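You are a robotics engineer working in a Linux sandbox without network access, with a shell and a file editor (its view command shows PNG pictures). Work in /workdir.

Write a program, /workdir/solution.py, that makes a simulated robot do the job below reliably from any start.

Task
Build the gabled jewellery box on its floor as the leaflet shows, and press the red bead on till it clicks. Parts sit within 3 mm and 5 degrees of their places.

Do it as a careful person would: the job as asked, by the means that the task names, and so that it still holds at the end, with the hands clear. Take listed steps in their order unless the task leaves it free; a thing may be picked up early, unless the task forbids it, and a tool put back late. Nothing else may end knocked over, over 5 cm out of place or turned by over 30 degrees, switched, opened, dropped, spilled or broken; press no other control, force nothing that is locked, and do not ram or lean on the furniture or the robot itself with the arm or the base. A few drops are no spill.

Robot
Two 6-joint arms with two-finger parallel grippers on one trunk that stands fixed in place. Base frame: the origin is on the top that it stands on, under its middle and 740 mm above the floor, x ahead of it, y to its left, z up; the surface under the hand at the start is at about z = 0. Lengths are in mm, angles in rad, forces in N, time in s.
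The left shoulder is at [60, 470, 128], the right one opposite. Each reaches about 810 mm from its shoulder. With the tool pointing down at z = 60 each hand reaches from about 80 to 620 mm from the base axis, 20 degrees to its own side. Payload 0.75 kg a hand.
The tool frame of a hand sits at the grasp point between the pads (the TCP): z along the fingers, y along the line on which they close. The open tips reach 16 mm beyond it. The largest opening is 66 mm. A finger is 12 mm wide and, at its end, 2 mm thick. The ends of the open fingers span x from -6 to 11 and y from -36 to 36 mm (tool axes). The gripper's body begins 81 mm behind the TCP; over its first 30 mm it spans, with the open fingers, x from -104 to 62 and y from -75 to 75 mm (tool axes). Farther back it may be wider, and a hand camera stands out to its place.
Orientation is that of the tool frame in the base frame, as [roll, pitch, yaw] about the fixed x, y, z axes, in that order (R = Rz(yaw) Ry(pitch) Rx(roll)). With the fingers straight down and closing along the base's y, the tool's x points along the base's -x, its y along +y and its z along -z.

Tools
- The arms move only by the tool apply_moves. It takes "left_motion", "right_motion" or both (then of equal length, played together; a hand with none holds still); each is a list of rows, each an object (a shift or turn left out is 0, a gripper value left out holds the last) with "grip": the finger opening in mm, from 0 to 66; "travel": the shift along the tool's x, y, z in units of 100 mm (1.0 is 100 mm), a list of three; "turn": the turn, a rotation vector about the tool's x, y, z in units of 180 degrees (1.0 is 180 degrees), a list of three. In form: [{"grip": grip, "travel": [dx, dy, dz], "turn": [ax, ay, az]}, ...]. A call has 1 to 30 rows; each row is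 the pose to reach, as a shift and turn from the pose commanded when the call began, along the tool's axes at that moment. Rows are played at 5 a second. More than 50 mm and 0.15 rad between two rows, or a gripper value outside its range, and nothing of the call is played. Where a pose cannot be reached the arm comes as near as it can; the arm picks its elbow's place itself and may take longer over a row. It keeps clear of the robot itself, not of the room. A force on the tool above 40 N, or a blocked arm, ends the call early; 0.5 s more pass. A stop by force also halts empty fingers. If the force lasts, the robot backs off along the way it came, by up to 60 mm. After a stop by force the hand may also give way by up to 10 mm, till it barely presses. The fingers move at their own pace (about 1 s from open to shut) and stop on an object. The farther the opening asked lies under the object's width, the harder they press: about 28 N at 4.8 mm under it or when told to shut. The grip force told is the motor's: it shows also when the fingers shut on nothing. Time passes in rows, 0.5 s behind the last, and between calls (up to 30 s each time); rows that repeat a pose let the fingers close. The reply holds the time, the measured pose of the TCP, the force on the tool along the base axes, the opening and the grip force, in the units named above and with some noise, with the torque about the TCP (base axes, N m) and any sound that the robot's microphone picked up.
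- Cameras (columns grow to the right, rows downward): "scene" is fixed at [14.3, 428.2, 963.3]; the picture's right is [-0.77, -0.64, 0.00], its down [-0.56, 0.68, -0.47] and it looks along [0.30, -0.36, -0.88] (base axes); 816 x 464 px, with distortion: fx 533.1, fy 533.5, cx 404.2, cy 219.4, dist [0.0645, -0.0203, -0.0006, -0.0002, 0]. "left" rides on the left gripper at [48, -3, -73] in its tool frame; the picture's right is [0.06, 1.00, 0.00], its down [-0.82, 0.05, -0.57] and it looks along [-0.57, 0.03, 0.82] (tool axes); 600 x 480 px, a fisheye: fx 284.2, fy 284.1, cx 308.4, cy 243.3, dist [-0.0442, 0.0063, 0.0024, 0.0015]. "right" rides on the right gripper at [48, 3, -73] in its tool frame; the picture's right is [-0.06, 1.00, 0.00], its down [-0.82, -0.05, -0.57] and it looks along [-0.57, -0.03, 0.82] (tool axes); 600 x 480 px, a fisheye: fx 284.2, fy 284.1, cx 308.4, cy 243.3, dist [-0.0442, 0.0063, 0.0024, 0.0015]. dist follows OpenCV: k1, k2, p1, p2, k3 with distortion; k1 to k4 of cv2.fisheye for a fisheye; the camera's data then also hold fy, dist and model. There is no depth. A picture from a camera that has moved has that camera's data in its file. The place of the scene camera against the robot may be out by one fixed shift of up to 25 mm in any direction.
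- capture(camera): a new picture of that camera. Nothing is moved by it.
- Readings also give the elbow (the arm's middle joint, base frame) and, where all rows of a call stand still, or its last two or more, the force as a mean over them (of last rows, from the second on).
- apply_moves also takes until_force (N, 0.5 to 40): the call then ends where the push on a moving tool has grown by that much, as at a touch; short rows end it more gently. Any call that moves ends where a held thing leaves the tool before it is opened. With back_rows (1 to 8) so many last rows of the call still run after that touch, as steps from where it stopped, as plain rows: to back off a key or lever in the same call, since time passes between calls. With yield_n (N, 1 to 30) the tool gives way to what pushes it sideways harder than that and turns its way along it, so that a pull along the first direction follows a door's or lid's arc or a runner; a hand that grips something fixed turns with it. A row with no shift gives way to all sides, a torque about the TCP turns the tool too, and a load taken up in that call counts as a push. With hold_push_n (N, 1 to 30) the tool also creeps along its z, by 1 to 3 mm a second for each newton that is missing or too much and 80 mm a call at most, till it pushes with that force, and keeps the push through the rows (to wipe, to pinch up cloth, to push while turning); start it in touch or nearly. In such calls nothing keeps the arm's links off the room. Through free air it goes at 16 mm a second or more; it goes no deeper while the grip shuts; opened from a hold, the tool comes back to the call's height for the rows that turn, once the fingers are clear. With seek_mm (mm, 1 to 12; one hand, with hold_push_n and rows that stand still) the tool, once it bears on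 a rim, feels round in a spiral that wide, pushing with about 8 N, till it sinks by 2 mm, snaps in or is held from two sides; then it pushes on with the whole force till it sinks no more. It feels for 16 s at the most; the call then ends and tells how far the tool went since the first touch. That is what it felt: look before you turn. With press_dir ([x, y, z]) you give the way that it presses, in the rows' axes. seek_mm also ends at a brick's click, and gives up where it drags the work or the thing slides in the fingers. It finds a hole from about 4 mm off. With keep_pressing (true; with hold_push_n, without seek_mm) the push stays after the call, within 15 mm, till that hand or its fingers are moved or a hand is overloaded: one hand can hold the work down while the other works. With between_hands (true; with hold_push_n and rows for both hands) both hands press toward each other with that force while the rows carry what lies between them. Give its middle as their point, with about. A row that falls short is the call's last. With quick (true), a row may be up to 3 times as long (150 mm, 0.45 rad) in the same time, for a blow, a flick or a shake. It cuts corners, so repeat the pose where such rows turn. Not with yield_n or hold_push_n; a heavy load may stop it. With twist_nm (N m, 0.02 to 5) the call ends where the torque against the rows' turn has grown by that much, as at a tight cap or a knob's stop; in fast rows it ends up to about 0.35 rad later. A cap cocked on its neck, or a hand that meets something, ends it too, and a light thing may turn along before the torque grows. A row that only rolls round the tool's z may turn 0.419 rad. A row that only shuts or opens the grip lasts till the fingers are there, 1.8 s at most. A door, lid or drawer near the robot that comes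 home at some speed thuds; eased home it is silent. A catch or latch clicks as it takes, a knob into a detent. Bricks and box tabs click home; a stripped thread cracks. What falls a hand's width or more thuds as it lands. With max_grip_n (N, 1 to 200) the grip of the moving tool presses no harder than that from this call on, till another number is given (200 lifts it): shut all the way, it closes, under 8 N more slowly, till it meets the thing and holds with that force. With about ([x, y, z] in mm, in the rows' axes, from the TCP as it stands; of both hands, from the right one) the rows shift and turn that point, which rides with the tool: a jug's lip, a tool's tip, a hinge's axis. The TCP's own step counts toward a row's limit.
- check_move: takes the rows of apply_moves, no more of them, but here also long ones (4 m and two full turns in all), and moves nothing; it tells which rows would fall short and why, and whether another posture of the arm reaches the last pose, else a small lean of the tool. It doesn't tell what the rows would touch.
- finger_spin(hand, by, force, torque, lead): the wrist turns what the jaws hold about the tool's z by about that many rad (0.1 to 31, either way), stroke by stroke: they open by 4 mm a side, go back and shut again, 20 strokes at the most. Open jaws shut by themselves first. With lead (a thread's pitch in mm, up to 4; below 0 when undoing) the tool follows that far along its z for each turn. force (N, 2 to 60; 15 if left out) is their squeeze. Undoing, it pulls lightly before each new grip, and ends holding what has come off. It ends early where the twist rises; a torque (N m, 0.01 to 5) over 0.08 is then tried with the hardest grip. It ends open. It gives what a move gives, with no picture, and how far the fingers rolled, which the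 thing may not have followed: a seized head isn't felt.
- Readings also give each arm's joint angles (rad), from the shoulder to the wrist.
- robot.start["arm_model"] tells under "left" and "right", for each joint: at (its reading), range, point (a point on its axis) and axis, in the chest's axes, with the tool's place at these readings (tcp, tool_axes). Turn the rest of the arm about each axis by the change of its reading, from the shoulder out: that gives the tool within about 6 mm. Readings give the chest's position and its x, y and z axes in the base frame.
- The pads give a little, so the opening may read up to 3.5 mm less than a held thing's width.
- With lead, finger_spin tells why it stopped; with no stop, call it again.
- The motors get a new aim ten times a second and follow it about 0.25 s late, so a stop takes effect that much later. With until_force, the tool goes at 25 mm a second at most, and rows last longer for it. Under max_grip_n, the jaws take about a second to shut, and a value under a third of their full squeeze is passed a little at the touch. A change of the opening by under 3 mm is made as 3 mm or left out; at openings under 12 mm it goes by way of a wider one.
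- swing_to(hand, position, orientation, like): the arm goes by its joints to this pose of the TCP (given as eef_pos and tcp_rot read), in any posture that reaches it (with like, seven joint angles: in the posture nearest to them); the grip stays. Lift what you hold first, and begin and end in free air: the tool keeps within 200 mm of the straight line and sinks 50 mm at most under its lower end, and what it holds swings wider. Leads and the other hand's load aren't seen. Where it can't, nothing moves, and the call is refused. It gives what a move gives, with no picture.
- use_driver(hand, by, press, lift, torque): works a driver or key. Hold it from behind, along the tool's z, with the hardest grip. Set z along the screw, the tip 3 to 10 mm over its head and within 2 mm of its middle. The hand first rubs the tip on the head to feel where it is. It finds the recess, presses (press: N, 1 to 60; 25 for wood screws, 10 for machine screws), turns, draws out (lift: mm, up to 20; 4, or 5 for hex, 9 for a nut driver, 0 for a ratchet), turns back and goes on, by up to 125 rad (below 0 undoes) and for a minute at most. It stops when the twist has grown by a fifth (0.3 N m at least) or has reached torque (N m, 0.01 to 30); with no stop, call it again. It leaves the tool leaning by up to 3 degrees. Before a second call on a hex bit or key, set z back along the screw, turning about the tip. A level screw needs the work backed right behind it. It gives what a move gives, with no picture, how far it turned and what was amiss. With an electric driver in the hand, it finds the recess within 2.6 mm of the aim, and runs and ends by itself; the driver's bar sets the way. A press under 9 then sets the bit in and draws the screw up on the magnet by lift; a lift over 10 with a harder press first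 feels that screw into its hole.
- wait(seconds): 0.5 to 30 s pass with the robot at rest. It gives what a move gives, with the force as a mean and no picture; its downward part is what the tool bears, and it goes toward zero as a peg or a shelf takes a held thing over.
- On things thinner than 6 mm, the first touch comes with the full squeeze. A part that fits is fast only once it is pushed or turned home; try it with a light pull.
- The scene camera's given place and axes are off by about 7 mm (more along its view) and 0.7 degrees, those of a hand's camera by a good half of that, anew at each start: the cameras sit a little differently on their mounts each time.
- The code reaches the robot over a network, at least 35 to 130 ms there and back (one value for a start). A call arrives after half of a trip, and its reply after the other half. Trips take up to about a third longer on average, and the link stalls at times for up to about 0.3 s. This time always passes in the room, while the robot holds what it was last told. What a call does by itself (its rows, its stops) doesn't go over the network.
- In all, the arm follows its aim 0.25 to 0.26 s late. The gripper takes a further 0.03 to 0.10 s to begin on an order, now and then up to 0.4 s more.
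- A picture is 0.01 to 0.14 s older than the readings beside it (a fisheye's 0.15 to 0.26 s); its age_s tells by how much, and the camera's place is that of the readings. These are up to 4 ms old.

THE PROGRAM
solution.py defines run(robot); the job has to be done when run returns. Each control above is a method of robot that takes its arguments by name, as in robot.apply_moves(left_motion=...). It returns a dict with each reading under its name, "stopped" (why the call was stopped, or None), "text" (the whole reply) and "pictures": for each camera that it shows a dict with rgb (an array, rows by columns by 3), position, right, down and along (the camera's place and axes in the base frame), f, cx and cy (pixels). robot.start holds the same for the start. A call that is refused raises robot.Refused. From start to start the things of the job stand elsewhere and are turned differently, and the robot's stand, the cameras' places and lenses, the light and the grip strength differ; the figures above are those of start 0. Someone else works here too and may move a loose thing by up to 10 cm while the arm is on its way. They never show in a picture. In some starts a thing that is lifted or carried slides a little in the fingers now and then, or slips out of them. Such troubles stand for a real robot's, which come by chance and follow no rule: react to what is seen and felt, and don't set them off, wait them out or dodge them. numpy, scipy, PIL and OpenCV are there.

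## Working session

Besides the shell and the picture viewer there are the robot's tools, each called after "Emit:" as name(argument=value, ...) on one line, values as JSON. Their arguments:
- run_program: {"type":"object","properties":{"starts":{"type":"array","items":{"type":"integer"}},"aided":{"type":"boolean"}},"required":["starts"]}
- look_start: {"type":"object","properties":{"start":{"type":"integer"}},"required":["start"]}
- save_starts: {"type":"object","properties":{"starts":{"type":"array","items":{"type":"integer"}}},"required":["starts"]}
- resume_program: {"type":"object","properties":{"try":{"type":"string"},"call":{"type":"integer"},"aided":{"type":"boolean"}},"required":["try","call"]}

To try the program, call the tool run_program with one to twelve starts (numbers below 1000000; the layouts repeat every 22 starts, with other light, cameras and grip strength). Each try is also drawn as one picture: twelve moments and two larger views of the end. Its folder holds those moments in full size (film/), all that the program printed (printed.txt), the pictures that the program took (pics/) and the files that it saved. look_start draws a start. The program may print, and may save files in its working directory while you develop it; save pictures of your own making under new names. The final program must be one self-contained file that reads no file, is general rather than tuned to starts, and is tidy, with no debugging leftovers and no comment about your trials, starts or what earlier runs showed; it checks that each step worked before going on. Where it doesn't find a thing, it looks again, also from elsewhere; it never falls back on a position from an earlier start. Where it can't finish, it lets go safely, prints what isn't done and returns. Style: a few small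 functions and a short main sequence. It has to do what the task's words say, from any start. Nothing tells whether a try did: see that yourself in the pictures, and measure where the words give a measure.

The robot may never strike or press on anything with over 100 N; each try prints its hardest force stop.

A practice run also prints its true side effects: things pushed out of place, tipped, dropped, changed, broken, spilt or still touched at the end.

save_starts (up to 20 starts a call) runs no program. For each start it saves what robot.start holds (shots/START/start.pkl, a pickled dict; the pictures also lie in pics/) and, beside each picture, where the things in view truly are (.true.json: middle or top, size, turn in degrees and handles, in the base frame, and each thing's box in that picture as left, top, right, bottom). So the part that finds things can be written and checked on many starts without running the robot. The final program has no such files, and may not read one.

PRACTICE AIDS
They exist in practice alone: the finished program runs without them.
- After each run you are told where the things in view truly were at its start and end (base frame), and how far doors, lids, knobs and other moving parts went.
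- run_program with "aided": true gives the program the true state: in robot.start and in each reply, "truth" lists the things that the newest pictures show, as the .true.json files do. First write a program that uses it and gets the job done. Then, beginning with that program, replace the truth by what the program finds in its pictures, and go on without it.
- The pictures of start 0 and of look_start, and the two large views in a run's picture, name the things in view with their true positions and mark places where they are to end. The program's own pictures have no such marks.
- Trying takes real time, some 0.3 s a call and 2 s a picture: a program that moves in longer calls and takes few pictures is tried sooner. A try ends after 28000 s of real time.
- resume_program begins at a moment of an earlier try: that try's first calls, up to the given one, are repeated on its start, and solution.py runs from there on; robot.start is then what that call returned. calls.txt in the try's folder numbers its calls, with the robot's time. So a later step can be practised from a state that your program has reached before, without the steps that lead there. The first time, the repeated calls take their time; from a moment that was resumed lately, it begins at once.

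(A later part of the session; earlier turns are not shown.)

```bash
cd /workdir && cat src/60_work.py
```

```text
# ---------------------------------------------------------------- the workshop

PARK = ((250, 480, 270), 0, 0)
SURVEY = [((280, 260, 270), -60, -15), ((280, 300, 200), 40, 0), ((310, 130, 200), -90, 15), ((230, 60, 210), -10, 25),
          ((370, 340, 190), -150, 5), ((370, 100, 190), -75, 45), ((210, 280, 190), 15, 35)]
COUNTS = {'frame': 1, 'insert': 1, 'panel': 2, 'long wall': 2, 'short wall': 2, 'gable': 2, 'beam': 1, 'post': 4, 'bead': 1}
HELD_STILL = (1, 0.7, 1, 0.01, 0.02, 0.01)
HELD = (2, 0.7, 2, 0.02, 0.08, 0.02)
LOOSELY_HELD = (4, 1, 4, 0.03, 0.15, 0.03)
IN_AIR = (3, 3, 3, 0.04, 0.04, 0.04)
AT_REST = (4, 4, 1.5, 0.03, 0.03, 0.08)
TRIALS = (0, 0, 0.7, -0.7, 0, 1.3, -1.3, 0.7, -0.7, 0, 2, -2)
SURE, EMPTY = 0.4, 1.5


class Lost(Trouble):
    """A part is not where it was thought to be."""

    def __init__(self, part, what='is not where it was'):
        super().__init__(f'the {part.kind} {what}')
        self.part = part


class Workshop:
    """The two arms and what is known of the parts."""

    def __init__(self, robot):
        self.arms = [Arm(robot, 'left'), Arm(robot, 'right')]
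        self.parts = standing_parts()
        self.fixed, self.unsure, self.strays = self.parts[:2], set(), set()

    def holder(self):
        return next((arm for arm in self.arms if arm.load), None)

    def other(self, arm):
        return self.arms[arm is self.arms[0]]

    def without(self, part):
        return [each for each in self.parts if each is not part]

    # ------------------------------------------------------------ getting about

    def posture(self, arm, place, azimuth, tilt):
        """Joint angles for a pose that is given for the left arm in the robot's base frame."""
        T = pose(pointing(azimuth * arm.sign, tilt), np.multiply(place, (1, arm.sign, 1)))
        return solve_chain(inv(arm.shoulder) @ T)

    def room(self, arm):
        return Room(arm, self.without(arm.load), self.other(arm), [self.other(arm).q])

    def bulk(self, arm):
        return carried_points(arm.gap, arm.load, arm.grasp)

    def route(self, arm, q):
        return self.room(arm).route(q, self.bulk(arm))

    def travel(self, arm, q):
        route = self.route(arm, q)
        if route is None:
            raise Trouble(f'no clear way for the {arm.side} arm')
        for q in route:
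            arm.swing(q)
        if arm.load:
            arm.load.T = arm.tool() @ inv(arm.grasp)

    def park(self, arm):
        q = self.posture(arm, *PARK)
        if np.abs(q - arm.q).max() > 0.1:
            self.travel(arm, q)

    # ------------------------------------------------------------ looking

    def look(self, *arms):
        reply = arms[0].rest()
        for arm in self.arms:
            arm.read(reply)
            if arm.load:
                arm.load.T = arm.tool() @ inv(arm.grasp)
        return [arm.look(self.other(arm)) for arm in arms]

    def sight_kit(self, arm):
        """Lets an arm learn from one picture of the kit; gives the view if it has."""
        view, = self.look(arm)
        view.spread = np.repeat((60, 0.1) if len(arm.sightings) < 4 else (5, 0.02), 3)
        locate_camera(view, self.parts, 40 if len(arm.sightings) < 2 else 4)
        if view.match < SURE:
            return []
        arm.learn(view)
        view.expected, view.spread = view.T, np.repeat((0.3, 0.001), 3)
        return [view]

    def calibrate(self):
        """Lets each arm look at the kit from all sides, and learn from it where its hand truly is."""
        views = []
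        for arm in self.arms[::-1]:
            arm.swing(self.posture(arm, *PARK))
        for arm in self.arms:
            for k, (place, azimuth, tilt) in enumerate(SURVEY * 2):
                if len(arm.sightings) < len(SURVEY):
                    with contextlib.suppress(Trouble):
                        arm.swing(self.posture(arm, place + 25 * Z * (k // len(SURVEY)), azimuth, tilt))
                        views += self.sight_kit(arm)
            arm.swing(self.posture(arm, *PARK))
            if len(arm.sightings) < 4:
                raise Trouble(f'the {arm.side} camera does not find the kit')
        self.parts[1].T = leaflet_pose(Evidence(views, self.without(self.parts[1])))
        return views

    def survey(self):
        """Views of the whole table from both hands, from somewhat other places each time."""
        views = []
        for arm in self.arms:
            self.park(self.other(arm))
            arm.grip(66)
            for place, azimuth, tilt in SURVEY:
                q = self.posture(arm, place + RANDOM.uniform(-25, 25, 3) + 30 * Z, azimuth + RANDOM.uniform(-15, 15), tilt)
                if arm.strain(q) < np.inf and self.room(arm).clearance_at(q, hand_points(66)) > 25 and self.route(arm, q):
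                    self.travel(arm, q)
                    views += self.look(arm)
            self.park(arm)
        fit(views, self.parts, reaches=(5, 3), trusted=self.fixed)
        return views

    def missing(self):
        return [kind for kind, count in COUNTS.items() for _ in range(count - sum(p.kind == kind for p in self.parts))]

    def revise(self, part, views):
        """Follows a loose part that has shifted a little, and forgets a part that the views do not show."""
        others, trial = self.without(part), new_part(part.kind, part.T)
        views = best_views(views, part, others, 3)
        quality, = fit(views, others + [trial], {trial: (own_frame(part), AT_REST)}, (8, 5, 3))
        if part in self.fixed:
            if quality < 0.5 * SURE and Evidence(views, others).gain(part) < -300:
                self.fixed.remove(part)
                self.parts.remove(part)
        elif quality < 0.6 * SURE:
            self.parts.remove(part)
        elif quality > SURE and max(gap_between(part.T, trial.T)) > 3:
            part.T = trial.T

    def find_missing(self, views):
        """Checks the known parts against the views, and searches for all that are missing."""
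        for part in self.parts[2:]:
            self.revise(part, views)
        evidence = Evidence(views, self.parts)
        for kind in self.missing():
            part, quality = search(kind, evidence, TABLE)
            if quality > 0.6 * SURE:
                self.parts.append(part)
                self.unsure.add(part)
                if kind not in STEADY or part.T[2, 2] < 0.9:
                    self.strays.add(part)
                evidence.add(part)

    def face(self, arm, room, target, points, parts, others):
        """Brings an arm's camera to a good viewpoint."""
        for q in viewpoints(arm, room, target, points, parts, others):
            if self.route(arm, q):
                return self.travel(arm, q)
        raise Trouble('no place to look from')

    def views_of(self, part):
        """Close views of a part from three sides."""
        arm, views = min(self.arms, key=lambda arm: norm(arm.root()[:3, 3] - part.middle())), []
        self.park(self.other(arm))
        arm.grip(66)
        for _ in range(3):
            self.face(arm, self.room(arm), part.middle(), thinned(part.points(), 10), self.parts, [v.T[:3, 3] for v in views])
            views += self.look(arm)
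        fit(views, self.parts, reaches=(5, 3), trusted=self.fixed)
        return views

    def inspect(self, part):
        """Finds a loose part anew from near by."""
        evidence = Evidence(self.views_of(part), self.without(part))
        found, quality = search(part.kind, evidence, NEARBY + part.middle())
        if quality < 0.8 * SURE:
            raise Lost(part)
        if norm(found.middle() - part.middle()) < 12:
            self.unsure.discard(part)
        part.T = bead_as_it_lies(evidence.views, found.middle()).T if part.kind == 'bead' else found.T

    def locate(self, part, views, frame, spread, props={}):
        """Fits a part that lies near where it was thought to be, with its props; searches wider if that fails.

        The bead shows few of its edges, for glare, shadow and fingers, so less is asked of a near fit to it.
        """
        credit = 0.5 * SURE if part.kind == 'bead' else 0
        expected, fits = part.T, [(0.6 * SURE, {each: each.T for each in [part, *props]})]
        for wide, bonus in ((False, credit), (True, -0.4 * SURE)):
            if wide:
                part.T = Evidence(views, self.without(part)).climb(part.shape, frame, expected, 3 * np.array(spread))
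            free = {part: (part.T @ inv(expected) @ frame, spread)}
            for each, (seat, play) in props.items():
                each.T, free[each] = seat, (seat, play)
            quality = fit(views, self.parts, free, (12, 8, 5, 3)[wide:], self.fixed)[0]
            fits.append((quality + bonus, {each: each.T for each in free}))
            if quality + bonus > SURE:
                break
        quality, poses = max(fits, key=lambda tried: tried[0])
        for each, T in poses.items():
            each.T = T
        if poses is fits[0][1]:
            raise Lost(part)
        return quality

    def measure(self, arm, step=None, spread=HELD):
        """Finds, with both cameras, how the part lies in the fingers and where the step's supports stand."""
        views = self.look(arm, self.other(arm))
        self.locate(arm.load, views, arm.tool() @ pose(p=PAD), spread, step.props() if step else {})
        arm.grasp = inv(arm.load.T) @ arm.tool()
        return views

    def watch(self, arm, part, T, lowest, supports):
        """Brings the other arm's camera to where it sees the part go in at pose T."""
        watcher, there = self.other(arm), new_part(part.kind, T)
        hands = hand_parts(T @ arm.grasp, arm.gap)
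        points = np.vstack([thinned(each.points(), 12) for each in [there, *supports]])
        target = there.middle() - 0.25 * np.ptp(there.points()[:, 2]) * Z
        room = Room(watcher, self.parts, arm, arm.joints(between(arm.tool(), lowest @ arm.grasp, [0, 0.5, 1])))
        eye = (T @ arm.grasp @ arm.mount)[:3, 3]
        self.face(watcher, room, target, points, self.without(part) + [there] + hands, [eye])

    def examine(self, arm, step):
        """Finds anew how a part lies in the fingers, with the other hand's camera brought near."""
        part, watcher = arm.load, self.other(arm)
        self.park(watcher)
        watcher.grip(66)
        if not step.is_over(part, 4, 0):
            places = meeting_places(self.room(arm), part, arm.grasp, 40)[0]
            self.travel(arm, arm.joints(places[0] @ arm.grasp))
        self.face(watcher, self.room(watcher), part.middle(), thinned(part.points(), 10), self.parts + arm.hand(), [arm.camera()[:3, 3]])
        views = self.measure(arm, spread=LOOSELY_HELD)
        part.T = likeliest_twin(part, Evidence(views, self.without(part)).gain).T
        arm.grasp = inv(part.T) @ arm.tool()
        self.unsure.discard(part)

    # ------------------------------------------------------------ handling

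    def reach_for(self, plan):
        """Brings the open fingers to a part, after a look whether that still lies where it did; gives the way back."""
        arm, part, grasp = plan.arm, plan.part, plan.grasp
        planned = part.T
        way = -(planned @ grasp.start)[:3, 2] if self.holder() else way_out(planned @ grasp.start)
        arm.grip(grasp.opening)
        self.travel(arm, arm.joints(shifted(planned @ grasp.start, LIFT * way)))
        self.locate(part, self.look(arm), own_frame(part), IN_AIR if self.holder() else AT_REST)
        if np.greater(gap_between(planned, part.T), 8).any():
            raise Lost(part, 'has moved')
        T = part.T @ grasp.start
        arm.slide(shifted(T, 14 * way))
        arm.slide(T, -3 * Z * (plan.purpose == 'drag' or headroom(T, grasp.opening) < 2))
        if gap_between(arm.tool(), T)[0] > 6:
            arm.back_off(LIFT * way)
            raise Lost(part)
        return way

    def take(self, plan, step):
        """Takes a part from where it lies, or out of the other hand."""
        arm, part, grasp, giver = plan.arm, plan.part, plan.grasp, self.holder()
        self.park(arm if giver else self.other(arm))
        if giver:
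            self.travel(giver, giver.joints(plan.meeting @ giver.grasp))
        way, askew = self.reach_for(plan), grasp.opening == SCOOP
        arm.grip(0)
        if not max(grasp.width - 4.5, EMPTY) < arm.gap < grasp.width + 2 + 12 * askew:
            arm.grip(grasp.opening)
            arm.back_off(LIFT * way)
            raise Lost(part)
        x = untwist(inv(part.T @ grasp.start @ pose(p=PAD)) @ arm.tool() @ pose(p=PAD)) * [1, 0, 1, 0, 1, 0]
        arm.load, arm.grasp = part, grasp.held @ pose(p=PAD) @ twist(x) @ pose(p=-PAD)
        arm.opening, arm.setbacks = grasp.width + SLACK, 0
        if giver:
            giver.load = None
            giver.grip(giver.opening)
            giver.back_off(-LIFT * giver.tool()[:3, 2])
        elif not step.has_entered(part):
            arm.back_off((LIFT + 30 * askew) * Z)

    def drag(self, plan):
        """Slides a lying plate under two fingertips."""
        arm, part = plan.arm, plan.part
        self.park(self.other(arm))
        self.reach_for(plan)
        self.unsure.add(part)
        start, part.T = part.T, plan.goal
        arm.slide(plan.goal @ plan.grasp.held, 3 * unit((plan.goal @ plan.grasp.held - start @ plan.grasp.held)[:3, 3]) - 4 * Z)
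        arm.slide(arm.tool())
        arm.back_off(LIFT * Z)

    def release(self, arm):
        part, arm.load = arm.load, None
        part.T = arm.tool() @ inv(arm.grasp)
        self.unsure.add(part)
        arm.grip(arm.opening)
        arm.back_off(LIFT * way_out(arm.tool()))

    def put_down(self, plan):
        arm = plan.arm
        self.park(self.other(arm))
        self.travel(arm, arm.joints(shifted(plan.goal @ arm.grasp, LIFT * Z)))
        with contextlib.suppress(Lost):
            self.measure(arm)
        arm.slide(shifted(plan.goal @ arm.grasp, 12 * Z))
        arm.slide(shifted(plan.goal @ arm.grasp, -1 * Z))
        self.release(arm)

    def put_aside(self, arm):
        """Puts the held part down where there is room, or else on what lies under it."""
        room = self.room(arm)
        plan = direct_plan([holding(room)], resting_places(arm.load, room), purpose='put down')
        if plan:
            return self.put_down(plan)
        points = apply(arm.tool(), self.bulk(arm))
        arm.back_off(min((surface(self.without(arm.load), points) - points[:, 2]).max() + 2, 0) * Z)
        self.release(arm)

    # ------------------------------------------------------------ putting in

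    def line_up(self, arm, step, entry, aside):
        """Brings the held part to just over its way in."""
        for k in range(10):
            goal = shifted(entry() @ pose(p=aside * X), 3.5 * Z - 0.3 * arm.outward())
            if np.abs(step.misses(arm.load, goal)[:, :2]).max() > 3.5:
                goal = shifted(goal, 7 * Z)
            misses = step.misses(arm.load, goal)
            miss, slack = misses.mean(0), step.slack * (1 + k / 8)
            straight = gap_between(arm.load.T, goal)[1] < 1 + k / 8 and np.ptp(misses, axis=0).max() < 2 * slack
            if straight and np.abs(misses[:, :2]).max() < slack and abs(miss[2]) < 2.5:
                return
            share = 0.7 if norm(miss) < 3 else 1
            arm.come_down(arm.aim_along(share * miss) if straight else arm.aim_for(between(arm.load.T, goal, share) @ arm.grasp))
            self.measure(arm, step, HELD_STILL)

    def enter(self, arm, step, entry, aside):
        """Tries once to get the held part started in its place; comes up again if it does not go."""
        self.line_up(arm, step, entry, aside)
        free = arm.aim
        arm.sink((step.misses(arm.load, entry())[:, 2].mean() - 5) * Z)
        for k in range(4):
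            self.measure(arm, step)
            misses = step.misses(arm.load, entry())
            if misses[:, 2].min() > 2.2:
                return True
            if step.stir and k < 3:
                arm.stir(misses.mean(0) * [1, 1, 0] - 0.7 * arm.outward() - 0.5 * Z, step.stir)
            elif k == 0 and misses[:, 2].min() > 0.8:
                arm.sink(-3 * Z)
            else:
                break
        arm.come_down(free)
        self.measure(arm, step)
        return False

    def put_in(self, plan, step):
        arm, part = plan.arm, plan.part

        def entry():
            return shifted(step.offset() @ plan.goal, step.depth * Z)

        self.park(self.other(arm))
        entered = step.has_entered(part)
        if not entered:
            arm.clicked = self.other(arm).clicked = False
            self.travel(arm, arm.joints(shifted(entry(), HOVER * Z) @ arm.grasp))
        self.watch(arm, part, part.T if entered else shifted(entry(), 4 * Z), plan.goal, step.props())
        self.measure(arm, step)
        if not entered:
            arm.come_down(arm.aim_for(shifted(entry(), 14 * Z) @ arm.grasp))
            self.measure(arm, step, HELD_STILL)
        goal = step.place(part)
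        trials = TRIALS[:4] if step.kind == 'bead' else TRIALS
        if not entered and not any(self.enter(arm, step, entry, aside) for aside in trials):
            arm.setbacks += 2 * (step.kind in STEADY)
            raise Trouble(f'the {step.kind} does not go in')
        self.lower(arm, step, goal)
        self.release(arm)
        with contextlib.suppress(Lost):
            self.check(step, part, self.look(arm, self.other(arm)))

    def press(self, plan, step):
        """Bears straight down on the bead, harder and harder, till it clicks or the fingertips slip off."""
        arm = plan.arm
        self.park(self.other(arm))
        self.reach_for(plan)
        self.unsure.add(plan.part)
        for force in (3, 6, 10, 14, 18, 22, 25, 28, 31):
            arm.bear(force)
            if arm.clicked or gap_between(arm.tool(), plan.part.T @ plan.grasp.held)[0] > 7:
                break
        arm.bear(force / 3)
        arm.bear(1)
        arm.back_off(LIFT * Z)
        if arm.clicked:
            self.tick_off(step, plan.part)

    def lower(self, arm, step, goal):
        """Lets a part that has entered down to its seat in stages, and eases it on where it sticks."""
        stuck, stride = 0, 8
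        while stuck < 3:
            miss, free = step.misses(arm.load, goal).mean(0), arm.aim
            if miss[2] > -1.3:
                break
            way = np.r_[0.7 * miss[:2], max(miss[2] - 1.5, -stride)]
            arm.sink(way)
            with contextlib.suppress(Lost):
                self.measure(arm, step)
            left = step.misses(arm.load, goal).mean(0)
            stride = 16
            if left[2] - miss[2] < -0.35 * way[2] and left[2] < -1.3:
                stuck, stride = stuck + 1, 6
                if way[2] < -8:
                    arm.play([(free + arm.aim) / 2])
                arm.stir(left * [1, 1, 0], 4)
                with contextlib.suppress(Lost):
                    self.measure(arm, step)

    def check(self, step, part, views):
        """Takes a step as done if the views show its part seated, and the bead only if it has clicked."""
        goal = step.place(part)
        part.T = shifted(goal, max(part.T[2, 3] - goal[2, 3] - 3, 0) * Z)
        self.locate(part, views, own_frame(part), (2, 2, 3, 0.03, 0.03, 0.05), step.props())
        distance, degrees = gap_between(part.T, step.place(part))
        silent = step.kind == 'bead' and not any(arm.clicked for arm in self.arms)
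        if silent or max(distance / 2.4, degrees / 4) > 1 + step.misfits / 20:
            step.misfits += 1
            return
        if step.kind in PLAY:
            part.T = goal
            fit(views, self.parts, {part: (goal, np.array(PLAY[step.kind]) * [2, 2, 1, 1, 1, 1])}, (5, 3), self.fixed)
        self.tick_off(step, part)

    def tick_off(self, step, part):
        step.part, step.seat = part, part.T
        self.fixed.append(part)
        self.unsure.discard(part)

    # ------------------------------------------------------------ what to do next

    def plan(self, step, parts):
        """The plainest and easiest plan for one of a step's parts, or for the one that is held."""
        arms = sorted(self.arms, key=lambda arm: arm is not self.holder())
        planner = plans_from_hand if self.holder() else plans_from_rest
        for plans in zip(*[planner([Room(arm, self.without(part)) for arm in arms], part, step) for part in parts]):
            if any(plans):
                return min(filter(None, plans), key=lambda plan: plan.cost)
        arms[0].setbacks += 2
        raise Lost(parts[0], 'is out of reach')

    def carry_out(self, plan, step):
        if plan.purpose == 'drag':
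            return self.drag(plan)
        if plan.purpose == 'press':
            return self.press(plan, step)
        if not plan.arm.load:
            self.take(plan, step)
        if plan.purpose == 'hold' or (plan.part in self.strays and step.kind in TWINS):
            self.unsure.add(plan.part)
            self.strays.discard(plan.part)
        elif plan.purpose == 'seat':
            self.put_in(plan, step)
        else:
            self.put_down(plan)

    def make_sure(self, part, step):
        """Has a close look at a part whose pose is in doubt."""
        if self.holder():
            self.examine(self.holder(), step)
        elif step.is_over(part, 6, 5):
            self.check(step, part, self.views_of(part))
            self.unsure.discard(part)
        else:
            self.inspect(part)

    def work_on(self, step):
        """Does the next thing that a step needs. A part that lies within the box comes before its like."""
        arm = self.holder()
        parts = [arm.load] if arm else [part for part in self.parts if part.kind == step.kind and part not in self.fixed]
        parts = [part for part in parts if (np.abs(part.points()[:, :2]) < (60, 100)).all(1).any()] or parts
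        doubtful = [part for part in parts if part in self.unsure]
        if arm and arm.setbacks > 5:
            self.put_aside(arm)
        elif doubtful:
            self.make_sure(doubtful[0], step)
        elif not arm and step.kind in self.missing() and (step.searches < 3 or not parts):
            step.searches += 1
            self.find_missing(self.survey())
        else:
            self.carry_out(self.plan(step, parts), step)

    def recover(self, trouble, step):
        """Notes what a trouble has put in doubt, and gets the hands clear."""
        arm = self.holder()
        if arm:
            arm.grip(0)
            arm.load.T, arm.setbacks = arm.tool() @ inv(arm.grasp), arm.setbacks + 1
            self.unsure.add(arm.load)
            if arm.gap < EMPTY:
                self.dropped(arm, step)
        elif isinstance(trouble, Lost) and trouble.part in self.unsure:
            self.parts.remove(trouble.part)
        elif isinstance(trouble, Lost):
            self.unsure.add(trouble.part)
        for arm in self.arms:
            inside = arm.load and step.has_entered(arm.load)
            if not inside and self.room(arm).clearance_at(arm.q, self.bulk(arm)) < 15:
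                with contextlib.suppress(Trouble):
                    arm.back_off(HOVER * (Z if arm.load else way_out(arm.tool())))

    def dropped(self, arm, step):
        """A part that has left the fingers is looked for in its place if it was over that, else everywhere."""
        part, arm.load = arm.load, None
        if step.is_over(part, 6, 5):
            part.T = step.place(part)
        else:
            self.parts.remove(part)

    def clear_away(self):
        """Lets go of what is still held, and takes both hands away from the box."""
        with contextlib.suppress(Trouble):
            if self.holder():
                self.put_aside(self.holder())
        for arm in self.arms * 2:
            with contextlib.suppress(Trouble):
                self.park(arm)
```

```bash
cd /workdir && cat src/50_plan.py src/90_main.py
```

```text
# ---------------------------------------------------------------- keeping clear

SHELF, BACK_WALL = 610, 290
TRUNK = lathe(*[(50, z) for z in range(0, 700, 15)])
PEDESTAL = lathe(*[(110, z) for z in (0, 25)], *[(75, z) for z in range(40, 190, 15)], sides=32)


@functools.cache
def hand_points(gap):
    """Points on a hand, the denser the nearer to the fingertips."""
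    points = np.vstack([part.points() for part in hand_parts(pose(), gap)])
    return np.vstack([thinned(points, 13), points[points[:, 2] > -25]])


def carried_points(gap, part, held):
    """Points on a hand and on the part that it holds, if any, in the tool's frame."""
    load = [apply(inv(held), thinned(part.shape.points, 8))] if part else []
    return np.vstack([hand_points(round(gap)), *load])


class Room:
    """All that one arm has to keep clear of: the parts, the trunk, and the other arm in some postures."""

    def __init__(self, arm, parts, other=None, postures=()):
        robot = [apply(arm.root() @ inv(arm.shoulder), TRUNK)]
        for q in postures:
            robot += [other.forearm(q), apply(other.tool(q), hand_points(round(other.gap)))]
        self.arm, self.robot = arm, cKDTree(np.vstack(robot))
        self.own_base = cKDTree(apply(shifted(arm.root(), -128 * Z), PEDESTAL))
        self.things = cKDTree(np.vstack([part.points() for part in parts]), balanced_tree=False)

    def clearance(self, points, most=26):
        """Distance from points to the furniture and the things, or to a margin round the robot."""
        near = [tree.query(points, distance_upper_bound=most + margin)[0].min() - margin
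                for tree, margin in ((self.things, 0), (self.robot, 25), (self.own_base, 10))]
        return min(*near, points[:, 2].min(), SHELF - points[:, 2].max(), BACK_WALL - points[:, 0].max(), most)

    def clearance_at(self, q, load):
        """The clearance of the forearm and of load, which are points that ride with the tool."""
        return min(self.clearance(apply(self.arm.tool(q), load)), self.clearance(self.arm.forearm(q)))

    def passable(self, a, b, load, needed):
        """Whether the swing from a to b keeps the needed clearance."""
        way = travel_between(*self.arm.tool(np.array([np.linspace(a, b, 9)[:-1], np.linspace(a, b, 9)[1:]]))).sum()
        qs = np.linspace(a, b, int(way / 14) + 3)[1:]
        return all(self.clearance_at(q, load) > needed(q) for q in RANDOM.permutation(qs))

    def retreats(self, q):
        """Postures farther from the work than q."""
        T = self.arm.tool(q)
        axes = [Z, unit((self.arm.root() - T)[:3, 3] * [1, 1, 0])]
        ways = np.array([(40, 0), (50, 50), (100, 0), (110, 90), (200, 40), (220, 170)]) @ axes
        return np.vstack([self.arm.joints(shifted(T, ways)), q - np.outer((0.12, 0.3, 0.6), np.eye(6)[1])])

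    def low_road(self, ends, load):
        """Free postures that bring the tool near the straight line between where it is in two postures."""
        shares, (a, b) = np.arange(0, 1, 0.2)[:, None], self.arm.tool(ends)[:, :3, 3]
        T = self.arm.tool(ends[0] + shares * (ends[1] - ends[0]))
        T[:, :3, 3] = a + shares * (b - a)
        qs = self.arm.joints(shifted(T[:, None], block((-45, 0, 45), (0,), (-30, 0, 30, 70)))).reshape(-1, 6)
        return [q for q in qs if self.arm.strain(q) < np.inf and self.clearance_at(q, load) > 23]

    def hazards(self, stops):
        """Lengths of the swings between stops, which count more up high, near the board's edges and over the box."""
        qs = np.linspace(stops[:, None], stops[None], 7)
        places = self.arm.tool(qs)[..., :3, 3]
        x, y, z = np.moveaxis(places[1:] + places[:-1], -1, 0) / 2
        harm = z / 60 + np.maximum(abs(x + 30) - 60, 0) / 20 + 3 * ((abs(x) < 80) & (abs(y) < 120))
        return (norm(np.diff(places, axis=0), axis=-1) * harm).sum(0)

    def route(self, goal, load):
        """Postures to swing through in order to get to goal, or None. A part is carried where a fall would do least harm."""
        ends = np.array([self.arm.q, goal])
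        tools, clear = self.arm.tool(ends), np.array([self.clearance_at(q, load) for q in ends])
        detours = ends.mean(0) + RANDOM.standard_normal((8, 6)) * 0.4 - 0.5 * np.eye(6)[1]
        stops = np.vstack([self.retreats(ends[0]), self.retreats(ends[1]), detours])
        stops = np.vstack([ends, stops[((LOWEST < stops) & (stops < HIGHEST)).all(1)]])
        if self.arm.load:
            stops = np.vstack([stops, *self.low_road(ends, load)])
        costs = self.hazards(stops) / 150 if self.arm.load else 0
        for least, growth in ((25, 0.15), (12, 0.15), (8, 0.04)):
            def needed(q):
                return min(least, *(clear + growth * travel_between(tools, self.arm.tool(q)))) - 2
            route = clear[1] > 0 and shortest_way(stops, lambda a, b: self.passable(a, b, load, needed), costs)
            if route:
                return route
        return None


def travel_between(A, B):
    """About how far the farthest point of a hand goes between two tool poses."""
    distance, degrees = gap_between(A, B)
    return distance + 2 * degrees


def shortest_way(stops, passable, costs=0):
    """The shortest chain of passable steps from the first of the stops to the second, or None."""
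    costs, proven = costs + np.abs(stops - stops[:, None]).max(2) + 0.5, set()
    while True:
        before, way = dijkstra(costs, indices=0, return_predecessors=True)[1], [1]
        while way[0] > 0:
            way.insert(0, before[way[0]])
        if way[0] < 0:
            return None
        for step in itertools.pairwise(way):
            if step not in proven and not passable(*stops[list(step)]):
                costs[step] = 0
                break
            proven.add(step)
        else:
            return list(stops[way[1:]])


# ---------------------------------------------------------------- grasps

def pinches(xs, ys, zs, axes, width):
    return [(point, axis, width) for point in itertools.product(xs, ys, zs) for axis in axes]


PAD = np.array([2., 0., 9.])
LIFT, HOVER, SLACK, SCOOP = 45., 28., 12, 50
AROUND = [turn(Z, degrees) @ X for degrees in range(0, 180, 30)]
PINCHES = {'post': pinches([0], [0], [52, 64], [X, Y], 16),
           'long wall': pinches([0], [0], [15, 60], [X], 5), 'short wall': pinches([0], [0], [15, 60], [X], 5),
           'insert': pinches([0], [0], [42], [X], 7), 'frame': pinches([0], [0], [19], [X], 16),
           'gable': pinches([0], [0], [28], [X], 5), 'panel': pinches([3], [0], [16], [Y], 22),
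           'beam': pinches([0], [0], [10.5], [X], 17) + pinches([0], [0], [20], AROUND, 5),
           'bead': pinches([0], [0], [12.5], AROUND, 16)}
SPARE_PINCHES = {
    'post': pinches([0], [0], [10, 24, 38], [X, Y], 16),
    'long wall': pinches([0], [-70, -40, 0, 40, 70], [5, 70], [X], 5) + pinches([0], [-70, 70], [37.5], [X], 5),
    'short wall': pinches([0], [-31, 0, 31], [5, 70], [X], 5) + pinches([0], [-31, 31], [37.5], [X], 5),
    'insert': pinches([-35, 35], [0], [18], [X], 4) + pinches([0], [-68.5, 68.5], [18], [Y], 4)
    + pinches([-32, 32], [0], [13], [Z], 26) + pinches([0], [-50, 50], [42], [X], 7),
    'frame': pinches([0], [-89, 89], [4], [Z], 8) + pinches([0], [-40, 40], [19], [X], 16),
    'gable': pinches([0], [-20, 20], [20.5], [X], 5) + pinches([0], [-33, 33], [4.5], [X], 5)
    + pinches([0], [0], [-1.7], [X], 5) + pinches([-5.5, 0, 5.5], [0], [54], [Y], 5),
    'panel': pinches([-26, 26], [-83, -45, 45, 83], [2.5], [Z], 5) + pinches([0], [-83, 83], [2.5], [Z], 5),
    'beam': pinches([0], [-50, 50], [0, 5.3, 10.5], [X], 17) + pinches([-3, 3], [-35, 35], [5.3], [Z], 11),
    'bead': pinches([0], [0], [12.5], AROUND, 16) + pinches([-3.5], [0], [3.5, 10], [Y], 16)}


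def records(grasps):
    """Each grasp has the tool's pose in the part's frame once it holds, and the pose and opening that it shuts from."""
    fields = [('held', float, (4, 4)), ('start', float, (4, 4)), ('width', float), ('opening', float), ('cost', float)]
    return np.array(grasps, fields).view(np.recarray)


def clears(kind, T, opening):
    return SHAPES[kind].depth(apply(T, hand_points(opening))).max() < -1


def pinch_poses(kind, point, axis, width, degrees):
    """Poses of the tool, so many degrees apart, in which the pads pinch a point and the hand clears the part."""
    down = X if axis[2] else -Z
    axes = np.array([np.c_[np.cross(s * axis, down), s * axis, down] for s in SIGNS])
    poses = pose(axes[:, None] @ turn(Y, np.arange(-180, 180, degrees)), point).reshape(-1, 4, 4) @ pose(p=-PAD)
    return [T for T in poses if clears(kind, T, width + 3)]


@functools.cache
def usual_grasps(kind):
    """The grasps that are fit for putting a part in. Fingers that come from the side would hide the bead."""
    return records([(T, T, width, width + SLACK, 6 * (width < PINCHES[kind][0][2]))
                    for point, axis, width in PINCHES[kind] for T in pinch_poses(kind, point, axis, width, 5)
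                    if kind != 'bead' or T[2, 2] < -0.85])


@functools.cache
def all_grasps(kind):
    return records(usual_grasps(kind).tolist() + [
        (T, T, width, width + SLACK, 2)
        for point, axis, width in SPARE_PINCHES[kind] for T in pinch_poses(kind, point, axis, width, 10)])


@functools.cache
def scoops(kind):
    """Grasps that begin askew, with one finger under a free edge, which it lifts as it shuts."""
    found = []
    for grasp, s, degrees in itertools.product(all_grasps(kind), SIGNS, (0, 15, 28, 36)):
        edge = grasp.held @ pose(turn(X, -s * degrees), (0, s * (grasp.width / 2 + 2), 4))
        start = edge @ pose(p=(0, -s * SCOOP / 2, -4))
        if grasp.cost and kind != 'bead' and clears(kind, start, SCOOP):
            found.append((grasp.held, start, grasp.width, SCOOP, 2.5 + (degrees / 30) ** 2))
    return records(found)


@functools.cache
def touches(kind):
    """Poses in which both fingertips stand on a face of a thin plate."""
    opening, level = (40, 11) if kind == 'gable' else (55, 37.5)
    poses = [pose(turn(Y, 90 * s) @ pointing(azimuth, tilt), (-2.5 * s, 0, level)) @ pose(p=(-2, 0, -17 - 0.09 * abs(tilt)))
             for s in SIGNS for azimuth in range(0, 360, 180 if kind == 'gable' else 45) for tilt in range(-30, 46, 15)]
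    return records([(T, T, 0, opening, 1 - abs(T[0, 2])) for T in poses])


def pokes():
    """Poses in which the shut fingertips stand on top of the bead."""
    poses = [pose(pointing(azimuth, tilt), (16.5 + tilt / 15) * Z) @ pose(p=(-2, 0, -16))
             for azimuth in range(0, 360, 15) for tilt in range(0, 31, 5)]
    return records([(T, T, 0, 0, 10 * (1 + T[2, 2])) for T in poses])


def is_usual(kind, held):
    distance, degrees = gap_between(held @ pose(p=PAD), usual_grasps(kind).held @ pose(p=PAD))
    return ((distance < 12) & (degrees < 18)).any()


# ---------------------------------------------------------------- getting hold of a part

def awkwardness(T):
    """Grows as the hand's camera comes to lie above the fingers, where they hide what is under them."""
    return 2 * np.maximum(T[..., 2, 0], 0) + 0.5 * np.maximum(T[..., 2, 2] + 0.6, 0)


def way_out(T):
    """Straight up for fingers that stand side by side, else back along them."""
    return Z if abs(T[2, 1]) < 0.3 and T[2, 2] < 0 else -T[:3, 2]


def headroom(T, opening):
    points = apply(T, hand_points(opening))
    return (points[:, 2] - ground(points)).min()


def tightness(room, T, q, rise, opening):
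    """Grows as the open hand comes near to something on its way in to T; inf if it is too near."""
    if headroom(T, opening) < 0.5:
        return np.inf
    hand = hand_points(opening)
    tips, rest = hand[hand[:, 2] > -5], hand[hand[:, 2] <= -5]
    near = min(room.clearance(apply(T, rest), 14), room.clearance(apply(T, tips), 10) + 4)
    if near > 4.5:
        before = np.vstack([apply(shifted(T, away * way_out(T)), hand) for away in (12, 30, rise)])
        near = min(near, room.clearance(before, 14) + 2 * (way_out(T)[2] < 1), room.clearance(room.arm.forearm(q)) - 10)
    return (max(14 - near, 0) / 8) ** 2 if near > 4.5 else np.inf


class Holds:
    """The grasps that one arm could get on a part, with the rough cost of getting each, and a closer check."""

    def __init__(self, room, part, grasps, costs=0, check=lambda k: 0, meetings=None):
        self.room, self.arm, self.part, self.grasps, self.meetings = room, room.arm, part, grasps, meetings
        self.costs, self.check = grasps.cost + costs, functools.cache(check)


def holding(room):
    arm = room.arm
    return Holds(room, arm.load, records([(arm.grasp, arm.grasp, arm.opening - SLACK, arm.opening, 0)]))


def taking(room, part, grasps):
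    starts = part.T @ grasps.start
    q, strain = room.arm.postures(starts, LIFT)
    return Holds(room, part, grasps, strain + 0.1 * awkwardness(starts),
                 lambda k: tightness(room, starts[k], q[k], LIFT, grasps.opening[k]))


def meeting_places(room, part, held, count):
    """Poses in the free air between the arms in which one of them can hold a part, and their costs."""
    places = pose(Rotation.random(1500, RANDOM).as_matrix(), RANDOM.uniform((-170, 20, 200), (-90, 120, 280), (1500, 3)))
    places = places @ part.shape.centred
    q, costs = room.arm.postures(places @ held)
    costs = costs + awkwardness(places @ held) / 4 + gap_between(part.T, places)[1] / 300
    points = thinned(carried_points(0, part, held), 20)
    free = [k for k in np.argsort(costs)[:count] if costs[k] < np.inf and room.clearance_at(q[k], points) > 25]
    return places[free], costs[free]


def receiving(giving, rooms, grasps):
    """How the other arm could take a part out of the hand that a plan has given it to."""
    own, room = sorted(rooms, key=lambda room: room.arm is not giving.arm)
    part, (places, costs) = giving.part, meeting_places(own, giving.part, giving.grasp.held, 250)
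    starts = places[:, None] @ grasps.held
    q, strain = room.arm.postures(starts)
    costs = costs[:, None] + strain + awkwardness(starts) / 4
    best = costs.argmin(0)
    giver, offered = cKDTree(apply(giving.grasp.held, hand_points(giving.grasp.width + SLACK))), cKDTree(part.shape.points)

    def check(k):
        hand = hand_points(grasps.opening[k])
        there, before = apply(grasps.held[k] @ pose(p=np.outer((0, -LIFT), Z)), hand)
        near = min(tree.query(points, distance_upper_bound=55)[0].min() - more
                   for tree, points, more in ((giver, there, 0), (giver, before, 22), (offered, before, -10)))
        return (max(26 - near, 0) / 10) ** 2 if near > 12 and room.clearance_at(q[best[k], k], hand) > 20 else np.inf
    return Holds(room, part, grasps, costs.min(0), check, places[best])


# ---------------------------------------------------------------- plans

class Plan:
    """How one arm gets hold of a part, where it brings it, and what for: to seat, put down, drag, press or hold it."""

    def __init__(self, holds, k, goal, cost, purpose):
        self.arm, self.part, self.grasp = holds.arm, holds.part, holds.grasps[k]
        self.meeting = None if holds.meetings is None else holds.meetings[k]
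        self.goal, self.cost, self.purpose = goal, cost, purpose


def plans_to_hold(options):
    """Plans that get hold of a part at all, each unlike those before it, and roughly the easiest first."""
    found = []
    for cost, i, k in sorted((cost, i, k) for i, holds in enumerate(options) for k, cost in enumerate(holds.costs) if cost < np.inf):
        holds, start = options[i], options[i].grasps.start[k]
        if any(arm is holds.arm and np.abs((start - T) * [25, 25, 25, 1]).max() < 8 for arm, T in found):
            continue
        if holds.check(k) < np.inf:
            found.append((holds.arm, start))
            yield Plan(holds, k, None, cost + holds.check(k), 'hold')


def direct_plan(options, goals, rise=LIFT, purpose='seat'):
    """The easiest plan that brings a part to one of some goals in one grasp, or None."""
    best, least = None, np.inf
    for holds in options:
        ends = goals[:, None] @ holds.grasps.held
        q, strain = holds.arm.postures(ends, rise)
        costs = holds.costs + strain + awkwardness(ends) + gap_between(holds.part.T, goals)[1][:, None] / 600
        for g, k in zip(*np.unravel_index(np.argsort(costs, None)[:400], costs.shape)):
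            if costs[g, k] + 0.1 < least and costs[g, k] + holds.check(k) + 0.1 < least:
                cost = costs[g, k] + holds.check(k) + tightness(holds.room, ends[g, k], q[g, k], rise, holds.grasps.opening[k])
                if cost < least:
                    best, least = Plan(holds, k, goals[g], cost, purpose), cost
    return best


def resting_places(part, room):
    """Poses in which a part would stand flat and free, on the board or on the table before it."""
    spots = np.mgrid[-230:101:25, -250:301:25].reshape(2, -1).T
    places = np.array([at(x, y, 0, degrees) for x, y in spots for degrees in range(0, 360, 30)])
    levels = ground(apply(places, block(*zip(part.shape.low - 5, part.shape.high + 5))))
    places[:, 2, 3] = levels[:, 0] - part.shape.low[2]
    places = places[(np.ptp(levels, axis=1) == 0) & (levels[:, 0] <= BOARD_TOP)]
    near = room.things.query(apply(shifted(places, 12 * Z), thinned(part.shape.points, 14)), distance_upper_bound=11.5)
    return places[np.isinf(near[0]).all(1)]


def ease(arm, poses, held, costs):
    """For each of some poses of a part, the least cost at which an arm gets there with one of some grasps."""
    some = np.flatnonzero(np.isfinite(costs) & (held[:, :3, 2] @ poses[0, 2, :3] < 0.3))
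    some = some[::len(some) // 30 + 1]
    tools = poses[:, None] @ held[some]
    return (arm.postures(tools, LIFT)[1] + 0.5 * awkwardness(tools) + costs[some]).min(1, initial=np.inf)


def plan_by_way_of_table(options, rooms, goals, rise, lean=np.eye(4)):
    """A plan that puts a part down where an arm can take it anew for its goal, or None."""
    part, found = options[0].part, []
    grasps, places = usual_grasps(part.kind), resting_places(part, rooms[0])
    ends = goals[:, None] @ grasps.held
    costs = np.min([ease(holds.arm, places @ lean, holds.grasps.held, holds.costs) for holds in options], 0)
    costs += np.min([ease(room.arm, places, grasps.held, grasps.cost + (room.arm.postures(ends, rise)[1] + awkwardness(ends)).min(0))
                     for room in rooms], 0)
    for k in np.argsort(costs)[:60]:
        plan = costs[k] < np.inf and direct_plan(options, places[k][None] @ lean, purpose='put down')
        onward = plan and direct_plan([taking(room, new_part(part.kind, places[k]), grasps) for room in rooms], goals, rise)
        if onward:
            plan.cost += onward.cost
            found.append(plan)
        if len(found) > 3:
            break
    return min(found, key=lambda plan: plan.cost, default=None)


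def plan_to_right(options, rooms, goals, rise):
    """A plan that sets an overturned bead down so that it tips onto its base, or else onto its side; or None."""
    leans = [pose(turn(Y, degrees), 9.5 * Z) @ SHAPES['bead'].centred for degrees in (22, 112)]
    return next(filter(None, (plan_by_way_of_table(options, rooms, goals, rise, lean) for lean in leans)), None)


def plan_by_way_of_hands(options, rooms, goals, rise):
    """A plan that gets hold of a part, if possible so that the other arm can take it over for its goal; or None."""
    plans = sorted(itertools.islice(plans_to_hold(options), 30), key=lambda plan: plan.cost)
    for plan in plans[:10]:
        if plan.cost < plans[0].cost + 2.5 and direct_plan([receiving(plan, rooms, usual_grasps(plan.part.kind))], goals, rise):
            return plan
    return plans[RANDOM.integers(2) % len(plans)] if plans else None


def rescues(rooms, part):
    """All the ways of taking a part from where it lies."""
    return [taking(room, part, grasps) for room in rooms for grasps in (all_grasps(part.kind), scoops(part.kind)) if len(grasps)]


def plan_to_drag(rooms, part):
    """A plan that slides a lying plate on, along a free way, toward where it overhangs the board; or None."""
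    centre, outline = part.middle(), thinned(part.shape.points, 5)
    level = Rotation.align_vectors([np.sign(part.T[2, 0]) * Z], [part.T[:3, 0]])[0].as_matrix() @ part.T[:3, :3]
    flat = pose(level) @ part.shape.centred
    heading = np.degrees(np.arctan2(level[1, 1], level[0, 1]))

    def placed(stop):
        return at(*100 * stop[:2], BOARD_TOP + 2.5, 100 * stop[2]) @ flat

    def crowding(stop):
        points = apply(placed(stop), outline) * [1, 1, 0] + (BOARD_TOP + 8) * Z
        return np.isfinite(rooms[0].things.query(points, distance_upper_bound=7.5)[0]).sum()

    def passable(a, b):
        counts = [crowding(stop) for stop in np.linspace(a, b, int(10 * norm(b - a)) + 2)]
        return counts[-1] == 0 and (np.diff(counts) <= 2).all()

    start = np.r_[centre[:2], 0] / 100
    turns = (np.arange(0, 360, 45) - heading + 180) % 360 - 180
    ends = np.array([(0, y, degrees) for y in range(-300, 381, 20) for degrees in turns if abs(degrees) < 100]) / 100
    ends[:, 0] = [(BOARD_X[0] + max(-apply(placed(end), outline)[:, 0].min() - 22, 20)) / 100 for end in ends]
    detours = np.c_[RANDOM.uniform(-1.4, 1.1, 200), RANDOM.uniform(-3.8, 3.8, 200), RANDOM.choice(turns, 200) / 100]
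    detours = detours[np.argsort(norm(detours - start, axis=1))]
    detours = [stop for stop in detours if crowding(stop) == 0][:16]
    if part.kind == 'gable':
        ends = np.vstack([ends, start + RANDOM.uniform(-1, 1, (40, 3)) * [0.4, 0.4, 0.9]])
    ends = [end for end in ends[np.argsort(norm(ends - start, axis=1))] if crowding(end) == 0 and norm(end - start) > 0.06]
    options = [taking(room, part, touches(part.kind)) for room in rooms]
    for end in ends[:20]:
        way = shortest_way(np.array([start, end, *detours]), passable)
        plan = way and direct_plan(options, placed(way[0])[None], purpose='drag')
        if plan and any(plans_to_hold(rescues(rooms, new_part(part.kind, placed(end))))):
            return plan
    return None


def plans_from_rest(rooms, part, step):
    """Plans for a part that lies somewhere, from the plainest to the most roundabout; each may be None."""
    options, rise = [taking(room, part, usual_grasps(part.kind)) for room in rooms], step.depth + HOVER
    if part.kind == 'bead' and step.has_entered(part):
        yield direct_plan([taking(room, part, pokes()) for room in rooms], part.T[None], purpose='press')
    yield direct_plan(options, step.goals_for(part), rise)
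    yield part.kind in STEADY and plan_by_way_of_table(options, rooms, step.goals, rise)
    yield part.kind == 'bead' and plan_to_right(rescues(rooms, part), rooms, step.goals, rise)
    yield plan_by_way_of_hands(rescues(rooms, part), rooms, step.goals, rise)
    yield part.kind in PLATES and plan_to_drag(rooms, part)


def plans_from_hand(rooms, part, step):
    """Plans for the part that the first room's arm holds, in the same order."""
    arm, options, rise = rooms[0].arm, [holding(rooms[0])], step.depth + HOVER
    kept = Plan(options[0], 0, step.nearest_goal(part.T), 0, 'seat')
    yield step.has_entered(part) and kept
    yield is_usual(part.kind, arm.grasp) and arm.setbacks < 3 and direct_plan(options, step.goals, rise)
    yield part.kind in STEADY and plan_by_way_of_table(options, rooms, step.goals, rise)
    yield part.kind == 'bead' and plan_to_right(options, rooms, step.goals, rise)
    yield direct_plan([receiving(kept, rooms, usual_grasps(part.kind))], step.goals, rise)
    yield plan_by_way_of_hands([receiving(kept, rooms, all_grasps(part.kind))], rooms, step.goals, rise)
    yield part.kind in STEADY and direct_plan(options, step.goals, rise)


# ---------------------------------------------------------------- choosing viewpoints

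def viewpoints(arm, room, target, points, parts, others):
    """Postures, best first, from which an arm's camera sees points near a target, across the views from others."""
    azimuth, tilt, away = (a.ravel() for a in np.meshgrid(range(-180, 180, 10), range(5, 85, 10), (80, 120, 170, 240)))
    T = pose(pointing(azimuth, tilt), target) @ pose(p=-away[:, None] * Z)
    q, strain = arm.postures(T)
    eyes = (T @ arm.mount)[:, :3, 3]
    sight = unit(target - eyes)
    costs = 0.3 * strain + norm(target - eyes, axis=1) / 130 + 2 * (sight[:, 2] + 0.5) ** 2
    costs += sum(1.5 * (sight @ unit(target - eye)) ** 2 for eye in others)
    found = []
    for k in np.argsort(costs)[:np.isfinite(costs).sum()]:
        if len(found) < 25 and room.clearance_at(q[k], hand_points(66)) > 25:
            hidden = trace(parts, eyes[k], unit(points - eyes[k]))[0] < norm(points - eyes[k], axis=1) - 2
            found.append((costs[k] + 3 * hidden.mean(), k))
    return [q[k] for _, k in sorted(found)]


# ---------------------------------------------------------------- the job

EFFORTS = 45


def build(shop, steps):
    """Works on the first step that is not done, till all are or one has had all its efforts."""
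    while undone := [step for step in steps if step.part not in shop.fixed]:
        step = undone[0]
        step.efforts += 1
        if step.efforts > EFFORTS:
            raise Trouble(f'the {step.kind} could not be put in')
        try:
            shop.work_on(step)
        except Trouble as trouble:
            print(f'{step.kind}: {trouble}')
            shop.recover(trouble, step)


def run(robot):
    shop, steps = Workshop(robot), instructions()
    try:
        shop.find_missing(shop.calibrate())
        build(shop, steps)
    except Trouble as trouble:
        print(f'Giving up: {trouble}')
    shop.clear_away()
    undone = [step.kind for step in steps if step.part not in shop.fixed]
    print(f'Not done: {", ".join(undone)}.' if undone else 'The box is built and its bead is pressed on.')
```

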